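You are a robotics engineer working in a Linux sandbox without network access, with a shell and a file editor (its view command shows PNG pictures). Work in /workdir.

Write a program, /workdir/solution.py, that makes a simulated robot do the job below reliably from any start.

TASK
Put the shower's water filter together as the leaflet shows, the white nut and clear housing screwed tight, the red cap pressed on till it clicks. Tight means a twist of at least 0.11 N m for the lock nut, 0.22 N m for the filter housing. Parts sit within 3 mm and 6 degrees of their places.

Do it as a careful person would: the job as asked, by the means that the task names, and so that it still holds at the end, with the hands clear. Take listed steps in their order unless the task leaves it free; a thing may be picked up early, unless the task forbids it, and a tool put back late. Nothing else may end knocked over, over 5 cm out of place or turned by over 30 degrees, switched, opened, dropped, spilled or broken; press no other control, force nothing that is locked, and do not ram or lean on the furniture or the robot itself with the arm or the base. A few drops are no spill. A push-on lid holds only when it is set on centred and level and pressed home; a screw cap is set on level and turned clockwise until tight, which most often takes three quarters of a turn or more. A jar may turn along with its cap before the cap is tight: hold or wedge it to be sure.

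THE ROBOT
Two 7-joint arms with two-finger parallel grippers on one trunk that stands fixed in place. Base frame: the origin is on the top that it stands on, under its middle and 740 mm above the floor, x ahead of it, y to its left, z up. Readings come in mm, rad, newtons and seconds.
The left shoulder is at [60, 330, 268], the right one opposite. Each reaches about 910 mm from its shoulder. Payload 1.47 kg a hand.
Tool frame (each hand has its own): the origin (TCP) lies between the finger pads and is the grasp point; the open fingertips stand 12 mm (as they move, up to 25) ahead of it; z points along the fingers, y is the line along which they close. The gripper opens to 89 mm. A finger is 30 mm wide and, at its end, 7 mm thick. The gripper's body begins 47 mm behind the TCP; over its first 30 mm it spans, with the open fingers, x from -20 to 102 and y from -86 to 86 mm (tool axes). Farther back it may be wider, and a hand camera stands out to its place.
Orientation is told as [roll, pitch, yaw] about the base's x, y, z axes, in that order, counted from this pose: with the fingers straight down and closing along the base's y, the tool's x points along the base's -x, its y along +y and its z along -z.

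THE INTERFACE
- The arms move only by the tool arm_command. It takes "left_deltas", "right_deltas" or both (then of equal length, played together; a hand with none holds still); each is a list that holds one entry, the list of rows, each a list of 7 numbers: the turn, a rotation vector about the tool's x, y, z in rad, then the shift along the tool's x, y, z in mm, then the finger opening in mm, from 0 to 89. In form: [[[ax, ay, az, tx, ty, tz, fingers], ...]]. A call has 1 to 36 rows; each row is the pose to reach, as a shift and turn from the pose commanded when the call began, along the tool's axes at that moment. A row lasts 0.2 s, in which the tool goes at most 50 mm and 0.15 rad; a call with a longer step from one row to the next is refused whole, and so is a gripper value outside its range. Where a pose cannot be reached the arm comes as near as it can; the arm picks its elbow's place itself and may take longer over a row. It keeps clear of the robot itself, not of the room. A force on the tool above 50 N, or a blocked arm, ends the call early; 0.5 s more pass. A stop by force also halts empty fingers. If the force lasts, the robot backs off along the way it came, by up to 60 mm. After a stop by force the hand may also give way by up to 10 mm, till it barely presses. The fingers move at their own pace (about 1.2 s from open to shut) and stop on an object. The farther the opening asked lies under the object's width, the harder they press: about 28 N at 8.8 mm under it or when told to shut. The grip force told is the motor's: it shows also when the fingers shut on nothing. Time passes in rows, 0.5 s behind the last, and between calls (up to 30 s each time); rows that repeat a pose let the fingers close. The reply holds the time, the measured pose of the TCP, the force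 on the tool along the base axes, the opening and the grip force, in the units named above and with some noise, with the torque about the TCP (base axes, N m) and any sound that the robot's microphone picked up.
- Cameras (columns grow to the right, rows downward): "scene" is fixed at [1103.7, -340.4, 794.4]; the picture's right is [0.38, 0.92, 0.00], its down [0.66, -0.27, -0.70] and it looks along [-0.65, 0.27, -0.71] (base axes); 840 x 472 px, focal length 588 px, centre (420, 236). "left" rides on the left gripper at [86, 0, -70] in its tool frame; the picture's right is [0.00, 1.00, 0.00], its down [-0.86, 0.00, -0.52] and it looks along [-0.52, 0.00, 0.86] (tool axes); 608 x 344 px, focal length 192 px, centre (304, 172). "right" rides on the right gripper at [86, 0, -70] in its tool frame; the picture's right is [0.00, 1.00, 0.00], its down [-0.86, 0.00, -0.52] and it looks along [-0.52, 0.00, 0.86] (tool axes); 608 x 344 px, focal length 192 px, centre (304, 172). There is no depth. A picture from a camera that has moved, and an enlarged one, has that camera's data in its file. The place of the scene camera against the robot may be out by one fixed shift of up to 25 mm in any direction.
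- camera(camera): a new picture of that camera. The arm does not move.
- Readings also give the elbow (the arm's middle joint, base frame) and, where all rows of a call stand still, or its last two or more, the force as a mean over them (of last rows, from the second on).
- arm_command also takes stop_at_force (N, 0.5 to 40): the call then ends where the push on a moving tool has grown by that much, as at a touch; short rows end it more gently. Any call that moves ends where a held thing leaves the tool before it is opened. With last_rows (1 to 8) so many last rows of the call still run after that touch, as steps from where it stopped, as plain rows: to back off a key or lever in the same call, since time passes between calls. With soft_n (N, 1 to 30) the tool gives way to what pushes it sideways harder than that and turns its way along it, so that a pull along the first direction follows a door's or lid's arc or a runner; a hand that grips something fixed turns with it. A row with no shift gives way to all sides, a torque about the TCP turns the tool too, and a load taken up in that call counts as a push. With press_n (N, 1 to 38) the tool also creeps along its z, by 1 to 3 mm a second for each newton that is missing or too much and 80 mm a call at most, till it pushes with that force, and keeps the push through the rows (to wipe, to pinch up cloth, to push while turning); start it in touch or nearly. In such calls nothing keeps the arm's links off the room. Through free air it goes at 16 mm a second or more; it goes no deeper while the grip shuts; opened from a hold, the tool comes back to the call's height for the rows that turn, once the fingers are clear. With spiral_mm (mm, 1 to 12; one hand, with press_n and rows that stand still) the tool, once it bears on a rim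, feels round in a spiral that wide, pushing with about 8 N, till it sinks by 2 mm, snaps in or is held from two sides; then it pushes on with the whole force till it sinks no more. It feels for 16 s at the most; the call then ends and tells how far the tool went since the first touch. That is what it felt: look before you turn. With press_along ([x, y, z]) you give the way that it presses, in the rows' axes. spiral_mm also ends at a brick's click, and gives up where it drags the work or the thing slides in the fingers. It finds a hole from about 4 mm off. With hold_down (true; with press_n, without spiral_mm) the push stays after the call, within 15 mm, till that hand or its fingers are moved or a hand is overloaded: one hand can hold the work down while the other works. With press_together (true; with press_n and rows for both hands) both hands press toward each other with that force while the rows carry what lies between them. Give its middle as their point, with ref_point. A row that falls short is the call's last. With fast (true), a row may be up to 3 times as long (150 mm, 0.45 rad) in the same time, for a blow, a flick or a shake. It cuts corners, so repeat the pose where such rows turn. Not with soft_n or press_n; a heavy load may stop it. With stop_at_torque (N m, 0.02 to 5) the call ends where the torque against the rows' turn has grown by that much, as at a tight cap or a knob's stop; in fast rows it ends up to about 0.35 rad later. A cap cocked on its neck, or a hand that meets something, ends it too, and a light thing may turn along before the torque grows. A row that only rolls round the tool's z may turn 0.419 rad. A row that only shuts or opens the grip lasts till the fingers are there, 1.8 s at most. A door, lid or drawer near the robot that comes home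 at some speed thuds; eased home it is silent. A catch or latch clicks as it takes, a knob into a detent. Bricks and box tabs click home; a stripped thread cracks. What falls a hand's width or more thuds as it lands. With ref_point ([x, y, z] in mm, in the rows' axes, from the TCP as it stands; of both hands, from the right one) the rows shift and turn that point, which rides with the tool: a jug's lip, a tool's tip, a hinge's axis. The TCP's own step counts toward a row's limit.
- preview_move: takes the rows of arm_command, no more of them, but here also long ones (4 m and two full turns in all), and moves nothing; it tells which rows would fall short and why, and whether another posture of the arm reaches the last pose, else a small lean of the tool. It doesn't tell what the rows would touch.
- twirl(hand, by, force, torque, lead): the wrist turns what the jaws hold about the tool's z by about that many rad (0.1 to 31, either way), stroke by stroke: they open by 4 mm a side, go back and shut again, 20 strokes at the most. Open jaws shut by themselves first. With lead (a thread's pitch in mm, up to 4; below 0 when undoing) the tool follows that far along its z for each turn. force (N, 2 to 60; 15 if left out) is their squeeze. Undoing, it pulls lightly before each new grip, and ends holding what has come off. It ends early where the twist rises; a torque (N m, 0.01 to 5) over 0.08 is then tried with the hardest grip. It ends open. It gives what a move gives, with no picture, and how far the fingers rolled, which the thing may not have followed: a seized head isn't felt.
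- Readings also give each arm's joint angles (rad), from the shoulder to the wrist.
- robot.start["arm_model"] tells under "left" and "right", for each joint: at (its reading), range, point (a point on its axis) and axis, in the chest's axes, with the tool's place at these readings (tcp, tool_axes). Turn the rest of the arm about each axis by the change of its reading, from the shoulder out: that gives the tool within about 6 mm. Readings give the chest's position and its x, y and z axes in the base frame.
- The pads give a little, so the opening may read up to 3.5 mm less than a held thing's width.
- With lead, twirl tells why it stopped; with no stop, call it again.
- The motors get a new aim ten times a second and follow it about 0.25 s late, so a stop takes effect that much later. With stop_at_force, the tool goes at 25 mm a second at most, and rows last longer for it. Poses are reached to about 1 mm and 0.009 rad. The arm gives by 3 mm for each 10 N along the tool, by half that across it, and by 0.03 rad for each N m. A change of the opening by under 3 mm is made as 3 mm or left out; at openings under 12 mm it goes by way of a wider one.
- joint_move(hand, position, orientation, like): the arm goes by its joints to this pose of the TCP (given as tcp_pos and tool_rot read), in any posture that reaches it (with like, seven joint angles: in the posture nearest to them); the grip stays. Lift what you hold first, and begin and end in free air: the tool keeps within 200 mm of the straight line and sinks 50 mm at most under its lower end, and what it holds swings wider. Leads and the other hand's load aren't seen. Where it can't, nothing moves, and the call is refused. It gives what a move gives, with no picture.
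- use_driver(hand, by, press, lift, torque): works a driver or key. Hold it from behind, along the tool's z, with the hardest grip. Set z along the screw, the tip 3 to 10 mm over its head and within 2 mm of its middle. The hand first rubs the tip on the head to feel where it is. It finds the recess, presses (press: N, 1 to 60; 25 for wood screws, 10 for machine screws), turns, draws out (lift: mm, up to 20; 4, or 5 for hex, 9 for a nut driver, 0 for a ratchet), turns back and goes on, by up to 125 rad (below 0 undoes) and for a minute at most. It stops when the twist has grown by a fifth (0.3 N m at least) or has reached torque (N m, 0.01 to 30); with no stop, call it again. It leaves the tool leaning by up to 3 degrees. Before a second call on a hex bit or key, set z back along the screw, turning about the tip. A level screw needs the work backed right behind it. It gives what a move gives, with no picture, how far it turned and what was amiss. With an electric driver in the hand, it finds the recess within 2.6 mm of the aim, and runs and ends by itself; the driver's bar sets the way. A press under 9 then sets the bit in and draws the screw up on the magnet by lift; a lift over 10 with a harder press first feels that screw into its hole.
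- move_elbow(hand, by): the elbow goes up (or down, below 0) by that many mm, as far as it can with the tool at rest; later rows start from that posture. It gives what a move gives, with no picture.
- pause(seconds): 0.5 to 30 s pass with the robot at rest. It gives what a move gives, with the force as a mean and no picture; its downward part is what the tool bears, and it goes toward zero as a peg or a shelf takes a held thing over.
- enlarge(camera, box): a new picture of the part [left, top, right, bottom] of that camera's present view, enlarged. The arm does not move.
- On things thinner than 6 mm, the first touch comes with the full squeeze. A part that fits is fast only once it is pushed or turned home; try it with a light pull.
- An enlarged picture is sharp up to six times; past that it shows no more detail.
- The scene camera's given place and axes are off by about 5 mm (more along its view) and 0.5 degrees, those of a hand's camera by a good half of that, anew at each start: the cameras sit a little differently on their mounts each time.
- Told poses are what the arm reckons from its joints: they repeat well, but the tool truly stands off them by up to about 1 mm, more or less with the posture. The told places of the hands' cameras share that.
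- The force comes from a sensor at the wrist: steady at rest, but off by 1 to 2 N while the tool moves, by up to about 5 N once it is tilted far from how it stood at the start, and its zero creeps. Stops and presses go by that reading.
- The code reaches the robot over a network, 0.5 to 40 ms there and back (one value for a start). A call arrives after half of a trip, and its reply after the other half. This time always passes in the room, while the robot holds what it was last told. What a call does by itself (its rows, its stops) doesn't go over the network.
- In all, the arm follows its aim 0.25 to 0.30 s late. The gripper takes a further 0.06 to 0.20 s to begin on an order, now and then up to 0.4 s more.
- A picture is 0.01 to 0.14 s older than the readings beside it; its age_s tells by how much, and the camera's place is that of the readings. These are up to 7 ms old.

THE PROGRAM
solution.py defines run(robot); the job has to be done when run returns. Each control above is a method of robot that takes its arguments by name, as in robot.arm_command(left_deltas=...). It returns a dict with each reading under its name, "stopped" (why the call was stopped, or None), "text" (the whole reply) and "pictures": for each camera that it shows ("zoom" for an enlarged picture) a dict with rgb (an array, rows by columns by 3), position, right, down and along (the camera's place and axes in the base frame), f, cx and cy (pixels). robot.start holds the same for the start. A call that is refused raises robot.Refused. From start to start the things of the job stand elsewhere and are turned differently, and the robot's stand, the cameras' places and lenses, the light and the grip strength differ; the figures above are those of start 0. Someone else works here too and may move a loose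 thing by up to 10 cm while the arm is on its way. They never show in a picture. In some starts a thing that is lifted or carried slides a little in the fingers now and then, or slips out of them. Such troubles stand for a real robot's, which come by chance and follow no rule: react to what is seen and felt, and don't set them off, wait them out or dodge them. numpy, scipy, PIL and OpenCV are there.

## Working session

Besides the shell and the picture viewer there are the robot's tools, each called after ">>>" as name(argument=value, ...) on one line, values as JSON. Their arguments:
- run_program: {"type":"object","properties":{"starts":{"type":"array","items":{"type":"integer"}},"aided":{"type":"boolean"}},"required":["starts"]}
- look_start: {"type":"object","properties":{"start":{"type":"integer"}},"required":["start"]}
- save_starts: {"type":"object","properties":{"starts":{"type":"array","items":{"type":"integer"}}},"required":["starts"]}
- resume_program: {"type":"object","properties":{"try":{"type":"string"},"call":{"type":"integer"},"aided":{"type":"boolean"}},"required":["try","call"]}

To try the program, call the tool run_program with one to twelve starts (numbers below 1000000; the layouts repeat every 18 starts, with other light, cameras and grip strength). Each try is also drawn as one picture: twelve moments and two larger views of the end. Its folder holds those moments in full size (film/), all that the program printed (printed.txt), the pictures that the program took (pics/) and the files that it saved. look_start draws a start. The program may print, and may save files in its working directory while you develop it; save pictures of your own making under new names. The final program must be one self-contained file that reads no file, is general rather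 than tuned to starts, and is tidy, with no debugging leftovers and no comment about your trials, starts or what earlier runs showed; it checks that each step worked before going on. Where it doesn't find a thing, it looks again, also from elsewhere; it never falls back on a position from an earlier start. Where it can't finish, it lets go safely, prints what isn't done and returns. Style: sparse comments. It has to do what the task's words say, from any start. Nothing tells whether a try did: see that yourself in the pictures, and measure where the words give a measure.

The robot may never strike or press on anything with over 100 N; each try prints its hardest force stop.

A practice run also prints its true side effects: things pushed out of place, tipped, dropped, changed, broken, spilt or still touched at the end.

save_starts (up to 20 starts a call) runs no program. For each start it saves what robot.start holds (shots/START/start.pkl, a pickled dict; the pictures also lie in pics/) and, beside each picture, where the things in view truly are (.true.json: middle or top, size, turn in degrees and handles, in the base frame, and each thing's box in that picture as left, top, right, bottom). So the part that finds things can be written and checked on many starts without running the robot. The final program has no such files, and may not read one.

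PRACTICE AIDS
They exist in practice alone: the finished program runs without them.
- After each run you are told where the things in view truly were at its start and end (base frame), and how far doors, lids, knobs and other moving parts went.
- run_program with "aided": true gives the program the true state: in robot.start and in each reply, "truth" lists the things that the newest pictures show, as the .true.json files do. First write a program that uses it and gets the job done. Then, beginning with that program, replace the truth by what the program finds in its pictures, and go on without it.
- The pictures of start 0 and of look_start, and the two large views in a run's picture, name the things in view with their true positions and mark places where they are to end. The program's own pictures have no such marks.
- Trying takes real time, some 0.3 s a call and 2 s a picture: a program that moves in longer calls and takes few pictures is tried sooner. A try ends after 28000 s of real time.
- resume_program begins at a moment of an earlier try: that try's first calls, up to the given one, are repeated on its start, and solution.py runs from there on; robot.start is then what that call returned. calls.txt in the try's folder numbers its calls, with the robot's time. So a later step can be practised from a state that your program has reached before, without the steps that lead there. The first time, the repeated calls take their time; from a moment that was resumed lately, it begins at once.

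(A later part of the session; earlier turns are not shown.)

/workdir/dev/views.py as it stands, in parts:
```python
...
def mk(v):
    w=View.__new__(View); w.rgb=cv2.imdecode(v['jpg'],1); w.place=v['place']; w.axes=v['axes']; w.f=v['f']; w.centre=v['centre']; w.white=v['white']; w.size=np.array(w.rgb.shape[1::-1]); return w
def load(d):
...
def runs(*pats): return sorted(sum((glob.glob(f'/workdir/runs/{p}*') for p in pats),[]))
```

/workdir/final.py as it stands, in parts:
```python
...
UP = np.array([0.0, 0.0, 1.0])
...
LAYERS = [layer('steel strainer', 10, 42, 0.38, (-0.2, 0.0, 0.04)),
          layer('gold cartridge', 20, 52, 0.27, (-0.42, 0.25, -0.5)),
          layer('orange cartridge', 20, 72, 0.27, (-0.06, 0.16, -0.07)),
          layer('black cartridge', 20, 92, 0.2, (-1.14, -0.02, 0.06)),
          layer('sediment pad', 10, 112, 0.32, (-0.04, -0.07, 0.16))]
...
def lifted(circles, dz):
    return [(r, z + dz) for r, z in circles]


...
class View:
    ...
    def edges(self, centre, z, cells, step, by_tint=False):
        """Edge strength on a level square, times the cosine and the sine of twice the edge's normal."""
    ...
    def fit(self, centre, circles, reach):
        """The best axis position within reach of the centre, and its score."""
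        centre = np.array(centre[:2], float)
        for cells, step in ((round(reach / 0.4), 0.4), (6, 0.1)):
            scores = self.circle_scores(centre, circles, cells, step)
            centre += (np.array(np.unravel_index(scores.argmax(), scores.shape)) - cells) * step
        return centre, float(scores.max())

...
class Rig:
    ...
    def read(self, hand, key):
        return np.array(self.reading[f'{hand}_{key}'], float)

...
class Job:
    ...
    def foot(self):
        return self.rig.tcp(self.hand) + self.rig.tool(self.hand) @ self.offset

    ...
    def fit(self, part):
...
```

```bash
cd /workdir; grep -n "fit steel\|fit gold\|fit orange\|fit black" runs/047_start114/log.txt; awk '/fit steel/,/fit gold/' runs/047_start114/log.txt | cut -c1-210 | head -150
```

```text
133:  73.6 #48 fit steel strainer
336: 189.4 #149 fit gold cartridge
393: 219.2 #174 fit orange cartridge
491: 274.4 #217 fit black cartridge
  73.6 #48 fit steel strainer
  73.6 #48  pick steel strainer
  73.6 #48   approach steel strainer
  73.6 #48    pickings -> [St(2.0,r,1.76,0),St(2.1,r,1.58,0),St(2.1,r,1.93,0),St(2.1,r,-1.22,0)..69]
  73.6 #48    park left
  76.8 #50      . arm r 11  [348.300,-187.000,205.500] F [0.100,0.000,0.200] M 0.060 w 88.500 j [1.18, -0.93, -1.08, 2.68, -0.11, 0.94, -1.4]  
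  76.8 #50    travel -> True
  76.8 #50    first_reached -> St(2.0,r,1.76,0)
  76.8 #50    glance right [339.0, -139.0] steel strainer
  76.8 #51       . pic 17 {camera:right, box:[131,86,476,281]} 
  76.8 #51     find -> {steel str:[[326.0, -139.0],0.640], orange ca:[[251.0, -139.0],0.623], black car:[[327.0, -218.0],0.401]}
  76.8 #51    <- glance True
  76.8 #51   <- approach [[326.0, -139.0],3,None]
  76.8 #51   pickings -> [St(1.7,r,2.11,0),St(1.8,r,1.93,0),St(1.9,r,2.28,0),St(2.1,r,1.76,0)..36]
  76.8 #51   park left
  78.9 #53     . arm r 4  [327.800,-143.200,204.200] F [0.100,-0.100,0.000] M 0.050 w 54.300 j [1.47, -0.86, -1.16, 2.56, -0.09, 1.06, -1.56]  
  78.9 #53   travel -> True
  78.9 #53   first_reached -> St(1.7,r,2.11,0)
  85.0 #54     . arm r 8 {stop_at_f:5} [327.800,-141.800,65.200] F [0.100,0.100,0.000] M 0.070 w 54.300 j [1.8, -0.76, -1.69, 2.66, -0.18, 0.68, -1.77]  
  85.0 #55     . pic 18 {camera:right, box:[231,184,376,266]} 
  85.0 #55   fit [326.0, -139.0] [[6.400,14],[19.450,14],[21.050,14]] 8 -> [[325.9, -138.5],0.850]
  85.8 #56     . arm r 1  [328.500,-141.900,48.600] F [0.300,-0.100,0.000] M 0.070 w 54.300 j [1.87, -0.77, -1.77, 2.66, -0.19, 0.63, -1.79]  
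  87.2 #57     . arm r 4 {stop_at_f:3} [328.400,-142.000,34.200] F [0.100,-0.200,0.200] M 0.040 w 54.300 j [1.92, -0.78, -1.84, 2.66, -0.21, 0.59, -1.8]  
  89.1 #58     . arm r 1  [328.300,-142.300,34.300] F [-0.300,-0.100,0.100] M 0.030 w 42.000 j [1.92, -0.78, -1.84, 2.66, -0.21, 0.59, -1.8]  
  89.1 #58  place steel strainer
  89.1 #58   carry steel strainer
  89.1 #58    park left
  90.7 #60      . arm r 12  [345.700,-148.800,206.800] F [-0.100,0.300,-0.200] M 0.060 w 15.700 j [1.5, -0.83, -1.2, 2.49, -0.07, 1.08, -1.6] stopped in row 6 (right hand): the held thing left the tool; the com
  90.7 #60    !! travel Retry('the steel strainer slipped out of the fingers')
  90.7 #60    !! first_reached Retry('the steel strainer slipped out of the fingers')
  90.7 #60   !! carry Retry('the steel strainer slipped out of the fingers')
  90.7 #60  !! place Retry('the steel strainer slipped out of the fingers')
  90.7 #60  put_back
  92.1 #61     . arm r 1  [345.500,-148.800,207.300] F [0.100,-0.200,0.100] M 0.040 w 27.700 j [1.5, -0.83, -1.2, 2.5, -0.07, 1.08, -1.6]  
  92.1 #61  pick steel strainer
  92.1 #61   approach steel strainer
  92.1 #61    glance right [315.06, -97.09] steel strainer 220
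  92.1 #62       . pic 19 {camera:right, box:[37,24,572,327]} 
  92.1 #62     find -> {sediment :[[176.06, -140.09],0.577], orange ca:[[251.06, -140.09],0.571], steel str:[[326.06, -138.09],0.519], gold cart:[[197.06, -210.09],0.508], water fil:[[485.06, -144.09],0.187]}
  92.1 #62    <- glance True
  92.1 #62    pickings -> [St(2.0,r,2.11,0),St(2.0,r,2.28,0),St(2.1,r,1.76,0),St(2.2,r,1.58,0)..72]
  92.1 #62    park left
  94.9 #64      . arm r 1  [351.500,-180.800,204.600] F [0.100,-0.100,-0.100] M 0.050 w 88.800 j [1.44, -0.85, -1.23, 2.48, -0.1, 1.14, -1.65]  
  94.9 #64    travel -> True
  94.9 #64    first_reached -> St(2.0,r,2.11,0)
  94.9 #64    glance right [326.06, -138.09] steel strainer
  94.9 #65       . pic 20 {camera:right, box:[131,85,477,280]} 
  94.9 #65     find -> {steel str:[[326.06, -138.09],0.643], orange ca:[[251.06, -140.09],0.615], gold cart:[[197.06, -210.09],0.581], black car:[[327.06, -219.09],0.405]}
  94.9 #65    <- glance True
  94.9 #65   <- approach [[326.06, -138.09],3,None]
  94.9 #65   pickings -> [St(1.7,r,2.11,0),St(1.8,r,1.93,0),St(1.9,r,2.28,0),St(2.1,r,1.76,0)..36]
  94.9 #65   park left
  97.2 #67     . arm r 3  [328.200,-141.200,204.800] F [0.400,-0.200,-0.200] M 0.050 w 54.000 j [1.46, -0.84, -1.16, 2.55, -0.06, 1.05, -1.58]  
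  97.2 #67   travel -> True
  97.2 #67   first_reached -> St(1.7,r,2.11,0)
 103.4 #68     . arm r 8 {stop_at_f:5} [328.100,-141.700,65.600] F [0.200,-0.200,-0.100] M 0.050 w 54.000 j [1.8, -0.74, -1.68, 2.66, -0.14, 0.67, -1.8]  
 103.4 #69     . pic 21 {camera:right, box:[232,183,376,265]} 
 103.4 #69   fit [326.06, -138.09] [[6.400,14],[19.450,14],[21.050,14]] 8 -> [[325.86, -138.39],0.838]
 104.2 #70     . arm r 1  [328.600,-141.800,48.200] F [0.100,0.000,0.200] M 0.050 w 54.000 j [1.87, -0.75, -1.77, 2.66, -0.16, 0.62, -1.82]  
 105.5 #71     . arm r 4 {stop_at_f:3} [327.600,-142.200,34.100] F [0.200,-0.200,-0.200] M 0.050 w 54.000 j [1.92, -0.76, -1.84, 2.66, -0.18, 0.59, -1.83]  
 107.5 #72     . arm r 1  [327.500,-142.200,34.200] F [0.100,-0.300,0.100] M 0.040 w 40.900 j [1.92, -0.76, -1.84, 2.66, -0.18, 0.59, -1.83]  
 107.5 #72  place steel strainer
 107.5 #72   carry steel strainer
 107.5 #72    park left
 110.5 #74      . arm r 12  [521.300,-211.600,176.600] F [0.000,-0.200,-0.300] M 0.040 w 40.900 j [2.04, -0.85, -1.79, 1.89, -0.16, 1.24, -1.75]  
 110.5 #74    travel -> True
 110.5 #74    first_reached -> St(0.7,r,2.06,0)
 110.5 #74    measure_axis
 110.5 #75       . pic 22 {camera:right, box:[219,104,387,199]} 
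 110.5 #75     fit [485.06, -144.09] [[33.700,5],[28.400,23],[23.600,41.600],[5.300,137]] 10 -> [[485.36, -144.79],0.620]
 110.5 #75     fit [485.36, -144.79] [[5.300,137]] 1.600 -> [[485.46, -144.99],0.768]
 110.5 #75    <- measure_axis [485.46, -144.99]
 110.5 #75   <- carry [[485.46, -144.99],2.058]
 110.5 #75   measure_hold steel strainer
 110.5 #76      . pic 23 {camera:right, box:[217,180,390,279]} 
 110.5 #76    fit [519.42, -207.95, 146.4] [[6.400,156.400],[19.450,156.400],[21.050,156.400]] 9 -> [[520.32, -206.65],0.393]
 110.5 #76   lower steel strainer [485.46, -144.99] 2.058
 112.0 #77      . arm r 4  [485.900,-149.900,172.300] F [0.300,-0.700,-0.300] M 0.030 w 40.900 j [2.04, -0.81, -1.72, 2.05, -0.12, 1.09, -1.68]  
 112.8 #78      . arm r 1  [486.200,-150.000,172.500] F [0.200,-0.400,-0.300] M 0.060 w 40.900 j [2.04, -0.81, -1.72, 2.05, -0.12, 1.09, -1.68]  
 113.5 #79      . arm r 1 {stop_at_f:3} [486.900,-149.500,171.100] F [0.200,-0.600,-0.100] M 0.060 w 40.900 j [2.06, -0.81, -1.73, 2.04, -0.12, 1.1, -1.67]  
 115.1 #80      . arm r 5 {stop_at_f:3} [486.700,-150.000,163.600] F [0.100,-0.500,0.100] M 0.060 w 40.900 j [2.05, -0.82, -1.74, 2.06, -0.13, 1.07, -1.68]  
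 119.3 #81      . arm r 18 {stop_at_f:8} [486.500,-149.900,76.900] F [-0.500,-0.800,2.800] M 0.040 w 40.900 j [2.17, -0.92, -1.93, 2.1, -0.23, 0.91, -1.73]  
 121.0 #82      . arm r 9 {stop_at_f:3} [487.300,-150.600,71.300] F [0.300,-0.600,0.700] M 0.020 w 40.900 j [2.18, -0.92, -1.95, 2.1, -0.24, 0.9, -1.73] stopped in row 6 (right hand): the force on the tool chan
 121.0 #83      . pic 24 {camera:right, box:[212,226,402,333]} 
 121.0 #83    fit [485.46, -144.99] [[5.300,137]] 4 -> [[485.76, -140.99],0.249]
 122.4 #84      . arm r 4  [485.900,-149.800,176.500] F [0.100,-0.200,-0.200] M 0.030 w 40.900 j [2.04, -0.81, -1.71, 2.04, -0.12, 1.1, -1.67]  
 122.4 #84   <- lower False
 122.4 #84   carry steel strainer
 122.4 #84    park left
 124.0 #86      . arm r 5  [520.200,-213.600,175.900] F [-0.100,-0.100,-0.100] M 0.040 w 40.900 j [2.03, -0.87, -1.78, 1.89, -0.18, 1.24, -1.74]  
 124.0 #86    travel -> True
 124.0 #86    first_reached -> St(0.7,r,2.06,0)
 124.0 #86    measure_axis
 124.0 #87       . pic 25 {camera:right, box:[221,103,390,198]} 
 124.0 #87     fit [485.46, -144.99] [[33.700,5],[28.400,23],[23.600,41.600],[5.300,137]] 10 -> [[475.66, -135.79],0.051]
 124.0 #87    glance right [485.46, -144.99] water filter base
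 124.0 #88       . pic 26 {camera:right, box:[116,52,495,266]} 
 124.0 #88     find -> {lock nut:[[625.46, -127.99],0.587], water fil:[[475.46, -112.99],0.399], filter ho:[[605.46, -159.99],0.111]}
 124.0 #88    <- glance True
 124.0 #88    park left
 126.1 #90      . arm r 4  [510.800,-181.500,176.400] F [0.000,0.000,-0.100] M 0.040 w 40.900 j [2.06, -0.85, -1.76, 1.94, -0.15, 1.18, -1.71]  
 126.1 #90    travel -> True
 126.1 #90    first_reached -> St(0.7,r,2.06,0)
 126.1 #90    measure_axis
 126.1 #91       . pic 27 {camera:right, box:[220,104,388,199]} 
 126.1 #91     fit [475.46, -112.99] [[33.700,5],[28.400,23],[23.600,41.600],[5.300,137]] 10 -> [[475.56, -113.39],0.604]
 126.1 #91     fit [475.56, -113.39] [[5.300,137]] 1.600 -> [[475.66, -113.69],0.760]
 126.1 #91    <- measure_axis [475.66, -113.69]
 126.1 #91   <- carry [[475.66, -113.69],2.058]
 126.1 #91   measure_hold steel strainer
 126.1 #92      . pic 28 {camera:right, box:[219,179,393,277]} 
 126.1 #92    fit [509.87, -176.42, 146.22] [[6.400,156.220],[19.450,156.220],[21.050,156.220]] 9 -> [[508.47, -176.22],0.295]
 126.1 #92   lower steel strainer [475.66, -113.69] 2.058
 127.7 #93      . arm r 4  [478.200,-119.000,173.800] F [0.200,-0.100,0.200] M 0.060 w 40.900 j [2.09, -0.8, -1.71, 2.07, -0.12, 1.04, -1.62]  
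 128.4 #94      . arm r 1 {stop_at_f:3} [477.800,-119.000,169.600] F [0.300,-0.300,-0.100] M 0.060 w 40.900 j [2.1, -0.8, -1.72, 2.08, -0.12, 1.03, -1.63]  
 129.8 #95      . arm r 4 {stop_at_f:3} [478.000,-119.000,164.300] F [0.500,-0.600,1.000] M 0.060 w 40.900 j [2.11, -0.81, -1.73, 2.08, -0.13, 1.02, -1.63]  
 130.8 #96      . arm r 18 {stop_at_f:8} [477.600,-118.100,163.400] F [-0.400,0.100,0.000] M 0.000 w 40.900 j [2.1, -0.82, -1.73, 2.09, -0.13, 1.01, -1.64] stopped in row 3 (right hand): the force on the tool c
 131.6 #97      . arm r 1  [478.200,-118.200,167.900] F [0.100,-0.200,-0.400] M 0.040 w 40.900 j [2.1, -0.81, -1.72, 2.08, -0.13, 1.03, -1.63]  
 132.3 #98      . arm r 1  [477.400,-117.600,167.500] F [0.200,-0.200,-0.300] M 0.040 w 40.900 j [2.1, -0.81, -1.72, 2.08, -0.12, 1.02, -1.62]  
 133.5 #99      . arm r 3 {stop_at_f:3} [477.300,-118.000,164.000] F [0.200,0.400,0.100] M 0.040 w 40.900 j [2.09, -0.81, -1.72, 2.09, -0.13, 1.0, -1.63]  
 134.6 #100      . arm r 18 {stop_at_f:8} [477.600,-118.000,161.900] F [-0.100,0.100,-1.000] M 0.030 w 40.900 j [2.1, -0.82, -1.73, 2.09, -0.13, 1.0, -1.62] stopped in row 3 (right hand): the force on the tool 
 135.4 #101      . arm r 1  [477.600,-117.800,166.500] F [-0.300,0.500,0.000] M 0.040 w 40.900 j [2.1, -0.82, -1.72, 2.08, -0.13, 1.02, -1.62]  
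 136.2 #102      . arm r 1  [478.400,-119.800,166.500] F [-0.300,0.700,0.500] M 0.030 w 40.900 j [2.1, -0.82, -1.72, 2.08, -0.13, 1.03, -1.63]  
 137.1 #103      . arm r 2 {stop_at_f:3} [479.100,-120.500,164.400] F [-0.300,0.600,0.300] M 0.040 w 40.900 j [2.1, -0.82, -1.73, 2.07, -0.13, 1.02, -1.63]  
 138.3 #104      . arm r 18 {stop_at_f:8} [478.700,-119.300,161.900] F [-0.200,0.200,-0.300] M 0.020 w 40.900 j [2.1, -0.83, -1.73, 2.08, -0.14, 1.01, -1.63] stopped in row 3 (right hand): the force on the tool
 139.0 #105      . arm r 1  [479.700,-120.600,165.200] F [-0.300,0.000,0.200] M 0.010 w 40.900 j [2.1, -0.82, -1.73, 2.07, -0.14, 1.03, -1.63]  
 139.8 #106      . arm r 1  [476.400,-119.100,165.000] F [0.300,0.200,-0.400] M 0.040 w 40.900 j [2.09, -0.82, -1.72, 2.09, -0.13, 1.01, -1.62]  
 140.5 #107      . arm r 1  [477.500,-119.500,166.200] F [0.000,0.400,0.100] M 0.030 w 40.900 j [2.1, -0.82, -1.72, 2.08, -0.13, 1.02, -1.62]  
 141.4 #108      . arm r 1  [475.700,-119.300,164.700] F [0.300,0.500,-0.500] M 0.070 w 40.900 j [2.09, -0.82, -1.72, 2.09, -0.13, 1.02, -1.62]  
 142.7 #109      . arm r 18 {stop_at_f:8} [476.400,-118.400,159.500] F [0.200,0.000,-0.800] M 0.050 w 40.900 j [2.1, -0.83, -1.73, 2.09, -0.14, 1.0, -1.63] stopped in row 4 (right hand): the force on the tool c
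 143.4 #110      . arm r 1  [475.600,-119.700,163.900] F [0.300,0.300,-0.300] M 0.050 w 40.900 j [2.09, -0.82, -1.72, 2.09, -0.14, 1.01, -1.62]  
 144.2 #111      . arm r 1  [479.900,-118.200,164.200] F [-0.600,0.000,-0.100] M 0.020 w 40.900 j [2.12, -0.83, -1.73, 2.07, -0.14, 1.03, -1.62]  
 145.0 #112      . arm r 1  [479.100,-117.500,163.700] F [-0.600,-0.100,-0.200] M 0.020 w 40.900 j [2.11, -0.82, -1.73, 2.07, -0.14, 1.02, -1.62]  
 145.7 #113      . arm r 1  [479.300,-118.800,163.900] F [-0.300,0.200,-0.500] M 0.040 w 40.900 j [2.1, -0.83, -1.72, 2.08, -0.14, 1.01, -1.62]  
 146.9 #114      . arm r 18 {stop_at_f:8} [479.600,-117.600,159.500] F [-0.300,0.100,-0.100] M 0.030 w 40.900 j [2.12, -0.83, -1.74, 2.08, -0.15, 1.01, -1.62] stopped in row 4 (right hand): the force on the too
 147.7 #115      . arm r 1  [479.200,-119.200,162.900] F [-0.300,0.200,-0.700] M 0.040 w 40.900 j [2.11, -0.83, -1.73, 2.08, -0.14, 1.02, -1.61]  
 148.5 #116      . arm r 1  [479.100,-118.200,176.100] F [-0.200,-0.200,-0.400] M 0.030 w 40.900 j [2.09, -0.82, -1.7, 2.07, -0.14, 1.04, -1.61]  
 148.5 #116   <- lower False
 148.5 #116  !! place Retry('the steel strainer would not go on')
 148.5 #116  put_back
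 150.9 #118     . arm r 9  [327.700,-143.900,85.000] F [0.100,-0.200,-0.300] M 0.030 w 40.900 j [1.72, -0.78, -1.6, 2.66, -0.18, 0.74, -1.74]  
 150.9 #118   travel -> True
 154.7 #119     . arm r 18 {stop_at_f:3} [328.500,-142.700,41.200] F [0.000,0.000,-0.500] M 0.040 w 40.900 j [1.89, -0.79, -1.81, 2.65, -0.23, 0.62, -1.78] stopped in row 17 (right hand): the force on the tool 
 155.9 #120     . arm r 1  [328.400,-142.700,41.200] F [-0.100,0.100,-0.300] M 0.040 w 52.900 j [1.89, -0.79, -1.81, 2.65, -0.23, 0.62, -1.78]  
 157.4 #121     . arm r 5  [329.100,-142.900,205.400] F [-0.300,0.100,-0.100] M 0.020 w 52.900 j [1.48, -0.86, -1.17, 2.55, -0.09, 1.06, -1.57]  
 157.4 #121  pick steel strainer
 157.4 #121   approach steel strainer
 157.4 #121    pickings -> [St(1.6,r,2.11,0),St(1.6,r,1.93,0),St(1.7,r,1.76,0),St(1.8,r,2.28,0)..72]
 157.4 #121    park left
 159.1 #123      . arm r 1  [349.300,-181.600,204.900] F [-0.200,0.200,-0.300] M 0.040 w 88.800 j [1.43, -0.87, -1.22, 2.49, -0.12, 1.15, -1.63]  
```

```bash
cd /workdir; cat dev/views.py; cat dev/mont.py; ls runs/047_start114/pics | head -80 | tr '\n' ' '
```

```text
import sys,re,glob,pickle; sys.path.insert(0,'/workdir')
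from final import *
def mk(v):
    w=View.__new__(View); w.rgb=cv2.imdecode(v['jpg'],1); w.place=v['place']; w.axes=v['axes']; w.f=v['f']; w.centre=v['centre']; w.white=v['white']; w.size=np.array(w.rgb.shape[1::-1]); return w
def load(d):
    V={v['pic']:v for v in pickle.load(open(d+'/V.pkl','rb'))}; st=[]; cur=None; out=[]; last=None
    for l in open(d+'/log.txt'):
        m=re.match(r' *[\d.]+ #\d+ ( *)(\S+) ?(.*)',l)
        if not m: continue
        dep,w,rest=len(m.group(1)),m.group(2),m.group(3)
        if w=='fit' and dep==0: cur=[p for p in PARTS if p.name==rest.strip()][0]
        if w in('glance','calibrate','pick','sits','measure_axis','measure_hold','survey'): ctx=w
        if w=='<-' and rest.startswith('approach'): ctx='pick'
        if w=='<-' and rest.startswith('stand_by'): ctx='calibrate'
        if w=='.' and rest.startswith('pic '):
            n=int(rest.split()[1]); last=None
            if n in V: last=dict(V[n],ctx=ctx,part=cur,truth={},run=d); out.append(last)
        if w=='truth' and last:
            name=rest.split(' [')[0]; last['truth'][name]=list(map(float,re.findall(r'-?\d+\.?\d*',rest)))
    return out
def runs(*pats): return sorted(sum((glob.glob(f'/workdir/runs/{p}*') for p in pats),[]))
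import sys
from PIL import Image, ImageDraw
def mont(files, out='/tmp/m.png', cols=2, w=None):
    ims=[Image.open(f).convert('RGB') for f in files]
    if w: ims=[i.resize((w,int(i.height*w/i.width)),Image.LANCZOS) for i in ims]
    W=max(i.width for i in ims); H=max(i.height for i in ims)
    rows=(len(ims)+cols-1)//cols
    M=Image.new('RGB',(W*cols,H*rows))
    for k,(i,f) in enumerate(zip(ims,files)):
        ImageDraw.Draw(i).text((3,3),'/'.join(f.split('/')[-3:]),fill=(255,255,0))
        M.paste(i,((k%cols)*W,(k//cols)*H))
    M.save(out)
if __name__=='__main__':
    a=sys.argv[1:]
    mont(a[3:],a[0],int(a[1]),int(a[2]) or None)
000_left.json 000_left.png 000_right.json 000_right.png 000_scene.json 000_scene.png 002_scene.json 002_scene.png 003_zoom.json 003_zoom.png 004_zoom.json 004_zoom.png 006_zoom.json 006_zoom.png 012_zoom.json 012_zoom.png 017_zoom.json 017_zoom.png 020_zoom.json 020_zoom.png 022_zoom.json 022_zoom.png 024_zoom.json 024_zoom.png 027_zoom.json 027_zoom.png 031_zoom.json 031_zoom.png 036_zoom.json 036_zoom.png 043_zoom.json 043_zoom.png 044_zoom.json 044_zoom.png 052_zoom.json 052_zoom.png 058_zoom.json 058_zoom.png 062_zoom.json 062_zoom.png 067_zoom.json 067_zoom.png 075_zoom.json 075_zoom.png 078_zoom.json 078_zoom.png 084_zoom.json 084_zoom.png 091_zoom.json 091_zoom.png 092_zoom.json 092_zoom.png 100_zoom.json 100_zoom.png 104_zoom.json 104_zoom.png 105_zoom.json 105_zoom.png 109_zoom.json 109_zoom.png 110_zoom.json 110_zoom.png 146_zoom.json 146_zoom.png 151_zoom.json 151_zoom.png 157_zoom.json 157_zoom.png 158_zoom.json 158_zoom.png 168_zoom.json 168_zoom.png 174_zoom.json 174_zoom.png 177_zoom.json 177_zoom.png 182_zoom.json 182_zoom.png 188_zoom.json 188_zoom.png 
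```

```bash
cd /workdir; cat > /tmp/q.py <<'EOF'
import sys; sys.path.insert(0,'/workdir/dev')
from views import *
V={v['pic']:v for v in pickle.load(open('/workdir/runs/047_start114/V.pkl','rb'))}
ims=[cv2.imdecode(V[k]['jpg'],1)[...,::-1] for k in (22,23,24,25,27,28)]
ims=[cv2.resize(i,(608,344)) for i in ims]
M=np.vstack([np.hstack(ims[i:i+2]) for i in (0,2,4)])
cv2.imwrite('/tmp/m.png',M)
EOF
python3 /tmp/q.py
```

```text
(no output)
```

View /tmp/m.png

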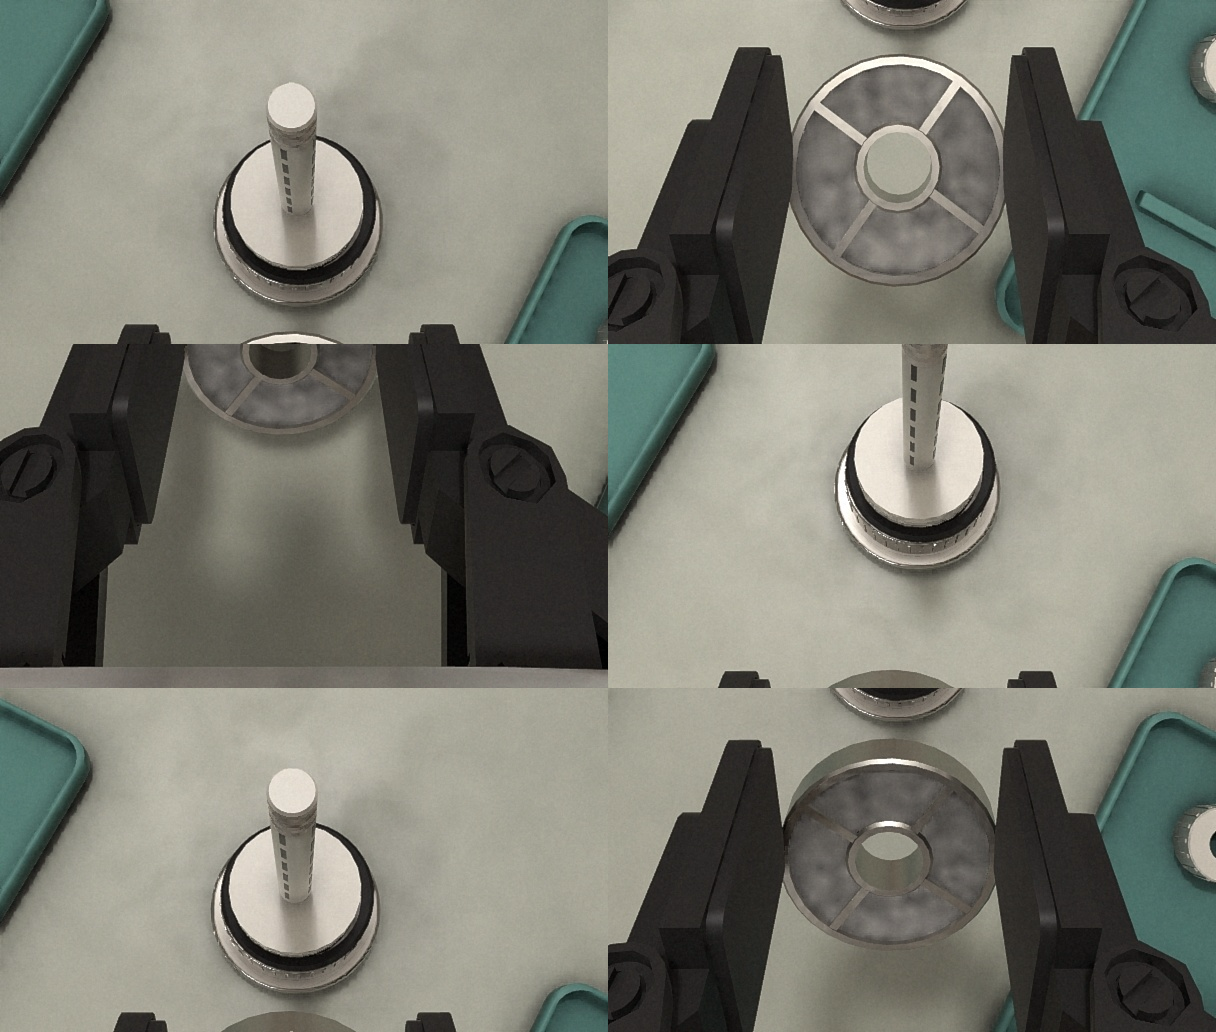

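```bash
cd /workdir; cat > /tmp/q.py <<'EOF'
import re,glob,collections
import numpy as np
S=collections.defaultdict(list)
for d in sorted(glob.glob('/workdir/runs/0[2-4]*')):
    try: L=open(d+'/log.txt').read().split('\n')
    except: continue
    if int(d.split('/')[-1][:3])<25: continue
    for i,l in enumerate(L):
        m=re.search(r'measure_hold (.*)',l)
        if m and '!!' not in l:
            sc=[];j=i+1
            while j<len(L) and 'lower' not in L[j] and '!!' not in L[j]:
                k=re.search(r'fit \[([-\d.]+), ([-\d.]+).*-> \[\[([-\d.]+), ([-\d.]+)\],([-\d.]+)\]',L[j])
                if k: sc.append((float(k.group(5)),np.hypot(float(k.group(1))-float(k.group(3)),float(k.group(2))-float(k.group(4)))))
                j+=1
            if not sc: continue
            w=None
            for q in range(i,0,-1):
                k=re.search(r' w ([\d.]+)',L[q])
                if k: w=float(k.group(1));break
            n=0;res=None
            for q in range(j,len(L)):
                if '<- lower' in L[q] or '!! lower' in L[q]: res=L[q].split('lower')[1].strip()[:20];break
                n+=1
            S[m.group(1)].append((max(sc)[0],round(max(sc)[1],1),w,n,res,d[-12:]))
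for k,v in S.items():
    v.sort(); a=np.array([x[0] for x in v])
    print(k,len(v),np.percentile(a,[5,10,25,50,90]).round(2), 'w',np.percentile([x[2] for x in v],[5,50,95]))
    for x in v[:7]: print('   ',x)
    for x in v[7:]:
        if x[4]!='True' or x[3]>14: print('  *',x)
EOF
python3 /tmp/q.py
```

```text
sealing ring 62 [0.41 0.41 0.44 0.47 0.53] w [4.    4.8   5.185]
    (0.347, np.float64(7.1), 4.8, 7, 'True', '/027_start45')
    (0.395, np.float64(0.6), 4.0, 9, 'True', '/027_start47')
    (0.405, np.float64(0.4), 4.0, 11, 'True', '035_start110')
    (0.405, np.float64(1.3), 4.1, 9, 'True', '/027_start56')
    (0.409, np.float64(2.5), 3.5, 14, 'True', '/030_start38')
    (0.412, np.float64(1.3), 4.1, 8, 'True', '047_start120')
    (0.414, np.float64(2.2), 4.1, 9, 'True', '035_start102')
steel strainer 64 [0.38 0.46 0.55 0.61 0.72] w [40.7  41.75 42.8 ]
    (0.295, np.float64(1.4), 40.9, 25, 'False', '047_start114')
    (0.359, np.float64(1.4), 40.7, 11, 'True', '035_start100')
    (0.374, np.float64(1.8), 40.9, 7, 'True', '/026_start10')
    (0.378, np.float64(3.1), 40.8, 6, 'True', '/027_start45')
    (0.393, np.float64(1.6), 40.9, 10, 'False', '047_start114')
    (0.403, np.float64(1.4), 41.2, 9, 'True', '/027_start10')
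    (0.459, np.float64(1.3), 40.8, 7, 'True', '/027_start71')
gold cartridge 62 [0.51 0.56 0.62 0.66 0.72] w [40.8 41.9 42.8]
    (0.396, np.float64(3.5), 41.6, 6, 'True', '/027_start45')
    (0.429, np.float64(0.0), 40.8, 6, 'True', '/027_start71')
    (0.499, np.float64(1.0), 42.8, 6, 'True', '/026_start16')
    (0.509, np.float64(1.2), 42.2, 7, 'True', 's/025_start0')
    (0.533, np.float64(0.4), 40.8, 8, 'True', 's/025_start4')
    (0.534, np.float64(1.5), 41.3, 9, 'True', 's/026_start6')
    (0.557, np.float64(1.1), 42.8, 6, 'True', '/027_start10')
  * (0.59, np.float64(0.2), 41.3, 29, 'False', 's/025_start6')
  * (0.645, np.float64(0.3), 40.8, 12, 'False', '035_start103')
orange cartridge 60 [0.53 0.62 0.67 0.68 0.71] w [40.795 41.6   42.705]
    (0.437, np.float64(4.2), 40.8, 8, 'True', '/027_start45')
    (0.441, np.float64(0.9), 40.7, 9, 'True', '035_start104')
    (0.519, np.float64(1.7), 40.6, 7, 'True', 's/026_start6')
    (0.527, np.float64(0.4), 41.6, 9, 'True', 's/025_start4')
    (0.589, np.float64(0.7), 41.9, 6, 'True', '/027_start10')
    (0.612, np.float64(0.4), 41.6, 6, 'True', '/026_start16')
    (0.625, np.float64(1.2), 41.4, 7, 'True', 's/025_start0')
black cartridge 60 [0.53 0.56 0.66 0.7  0.75] w [40.8 41.6 42.8]
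    (0.431, np.float64(3.3), 40.8, 8, 'True', '/027_start45')
    (0.503, np.float64(0.9), 41.6, 7, 'True', '/026_start16')
    (0.518, np.float64(0.4), 41.4, 7, 'True', 's/025_start0')
    (0.533, np.float64(0.2), 41.6, 9, 'True', 's/025_start4')
    (0.538, np.float64(1.2), 40.8, 11, 'True', '047_start117')
    (0.539, np.float64(0.5), 41.2, 10, 'True', '/030_start48')
    (0.563, np.float64(0.6), 42.8, 8, 'True', '035_start110')
sediment pad 60 [0.57 0.62 0.64 0.67 0.7 ] w [40.8 42.3 42.9]
    (0.457, np.float64(3.5), 42.8, 8, 'True', '/027_start45')
    (0.529, np.float64(0.7), 42.4, 8, 'True', 's/025_start4')
    (0.562, np.float64(0.5), 41.6, 7, 'True', '/026_start16')
    (0.57, np.float64(1.9), 42.9, 8, 'True', 's/026_start6')
    (0.617, np.float64(0.3), 42.8, 21, 'True', '/030_start50')
    (0.619, np.float64(1.1), 40.8, 12, 'True', '/030_start44')
    (0.622, np.float64(0.4), 41.5, 9, 'True', '/027_start10')
  * (0.666, np.float64(0.5), 42.2, 28, 'False', 's/025_start6')
  * (0.683, np.float64(0.9), 41.6, 20, 'True', '/030_start55')
lock nut 60 [0.35 0.36 0.38 0.39 0.43] w [27.5 28.4 28.8]
    (0.311, np.float64(1.3), 27.6, 8, 'True', '/027_start71')
    (0.341, np.float64(0.7), 27.5, 7, 'True', '047_start118')
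    (0.341, np.float64(3.3), 28.8, 5, 'True', '/027_start45')
    (0.351, np.float64(0.7), 28.8, 8, 'True', '/030_start50')
    (0.353, np.float64(2.1), 27.5, 6, 'True', '/030_start38')
    (0.356, np.float64(1.0), 28.7, 6, 'True', '/026_start11')
    (0.357, np.float64(0.6), 27.5, 5, 'True', '047_start117')
  * (0.402, np.float64(0.9), 28.8, 24, 'False', 's/025_start6')
filter housing 64 [0.39 0.43 0.52 0.67 0.74] w [55.5  56.45 56.9 ]
    (0.302, np.float64(1.1), 55.5, 29, 'False', '/030_start45')
    (0.309, np.float64(1.5), 55.6, 26, 'False', '/030_start44')
    (0.354, np.float64(4.3), 55.6, 18, 'False', '/030_start44')
    (0.387, np.float64(1.3), 56.0, 9, 'True', '/030_start49')
    (0.394, np.float64(1.9), 56.8, 15, 'True', '/026_start16')
    (0.413, np.float64(5.1), 55.5, 20, 'False', '/030_start45')
    (0.434, np.float64(0.9), 55.5, 25, 'False', '/030_start45')
  * (0.437, np.float64(1.5), 55.5, 22, 'False', '/030_start45')
  * (0.474, np.float64(2.1), 56.7, 25, 'False', '/027_start10')
  * (0.479, np.float64(4.0), 56.0, 26, 'False', 's/026_start6')
  * (0.481, np.float64(1.3), 56.7, 23, 'False', '/027_start10')
  * (0.482, np.float64(1.3), 56.0, 17, 'True', 's/026_start6')
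dust cap 55 [0.72 0.74 0.77 0.78 0.82] w [26.47 26.8  26.9 ]
    (0.665, np.float64(0.8), 26.5, 9, 'True', '/026_start16')
    (0.705, np.float64(0.5), 26.7, 6, 'True', '/027_start10')
    (0.709, np.float64(2.7), 26.8, 6, 'True', '/030_start66')
    (0.73, np.float64(0.5), 26.7, 6, 'True', 's/025_start4')
    (0.734, np.float64(0.6), 26.9, 8, 'True', '/027_start40')
    (0.736, np.float64(0.7), 26.8, 6, 'True', '/030_start39')
    (0.744, np.float64(0.8), 26.6, 7, 'True', 's/025_start0')
```

```bash
cd /workdir; cat > /tmp/q.py <<'EOF'
import sys; sys.path.insert(0,'/workdir/dev')
from views import *
ims=[]
for d in runs('035_start100','026_start10','027_start71','047_start114','047_start112','047_start117','047_start118','035_start104'):
    try: vs=[v for v in load(d) if v['ctx']=='measure_hold' and v['part'] is LAYERS[0]]
    except Exception as e: print(d,e); continue
    v=vs[0]; i=cv2.resize(cv2.imdecode(v['jpg'],1)[...,::-1].copy(),(608,344))[:,104:504].copy()
    cv2.putText(i,d[-12:],(3,14),0,0.5,(0,255,255)); ims.append(i)
while len(ims)%3: ims.append(ims[0]*0)
cv2.imwrite('/tmp/m.png',np.vstack([np.hstack(ims[i:i+3]) for i in range(0,len(ims),3)]))
EOF
python3 /tmp/q.py
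```

```text
(no output)
```

View /tmp/m.png

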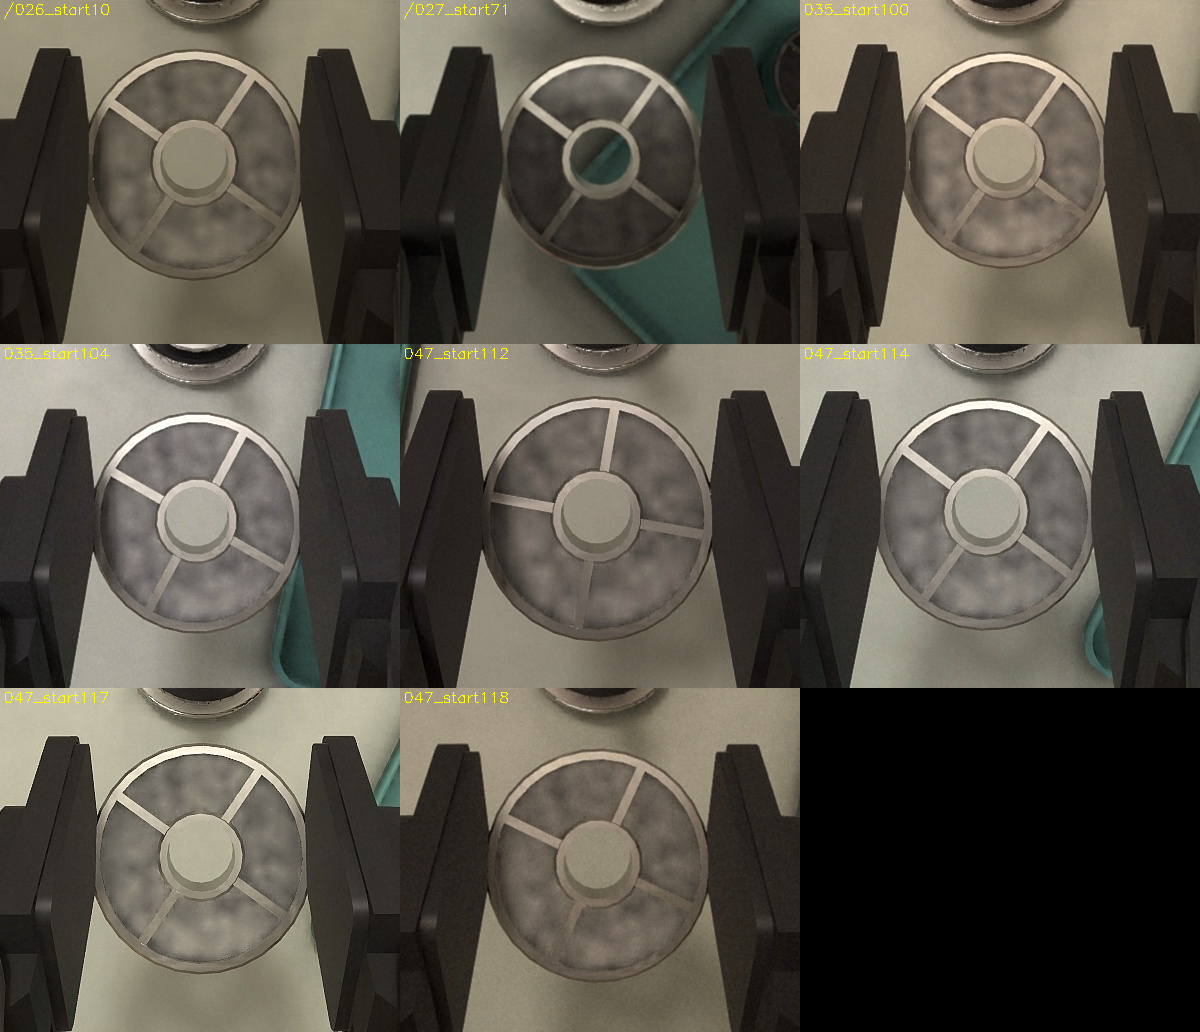

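```bash
cd /workdir; cat > /tmp/q.py <<'EOF'
import sys; sys.path.insert(0,'/workdir/dev')
from views import *
for d in runs('035_start10[0-4]','026_start10','027_start71','047_start11[2-9]'):
    for part in (LAYERS[0],LAYERS[2],LAYERS[4]):
        vs=[v for v in load(d) if v['ctx']=='measure_hold' and v['part'] is part]
        v=vs[0]; w=mk(v); top=v['point']; foot=top-part.height*UP
        x=v['tool'][:,0][:2]; x/=np.linalg.norm(x); y=np.array([-x[1],x[0]])
        s=''
        for dz in (-4,-2,0,2,4,6):
            xy,sc=w.fit(foot,lifted(part.edges,foot[2]+dz),5); e=xy-foot[:2]
            s+=f' |{dz:+d} {sc:.2f} {e@x:+.1f},{e@y:+.1f}'
        xy,sc=w.fit(foot,lifted(part.edges[:1],foot[2]),5); e=xy-foot[:2]
        print(d[-12:],part.name[:5],s,f'  hole {sc:.2f} {e@x:+.1f},{e@y:+.1f}')
EOF
python3 /tmp/q.py
```

```text
/026_start10 steel  |-4 0.62 +0.2,+2.1 |-2 0.57 +0.4,+2.1 |+0 0.38 +0.8,+1.7 |+2 0.38 +0.9,+3.3 |+4 0.40 +0.1,+2.0 |+6 0.33 +3.2,+2.3   hole 0.63 +2.3,+2.0Traceback (most recent call last):
  File "/tmp/q.py", line 6, in <module>
    v=vs[0]; w=mk(v); top=v['point']; foot=top-part.height*UP
      ~~^^^
IndexError: list index out of range
```

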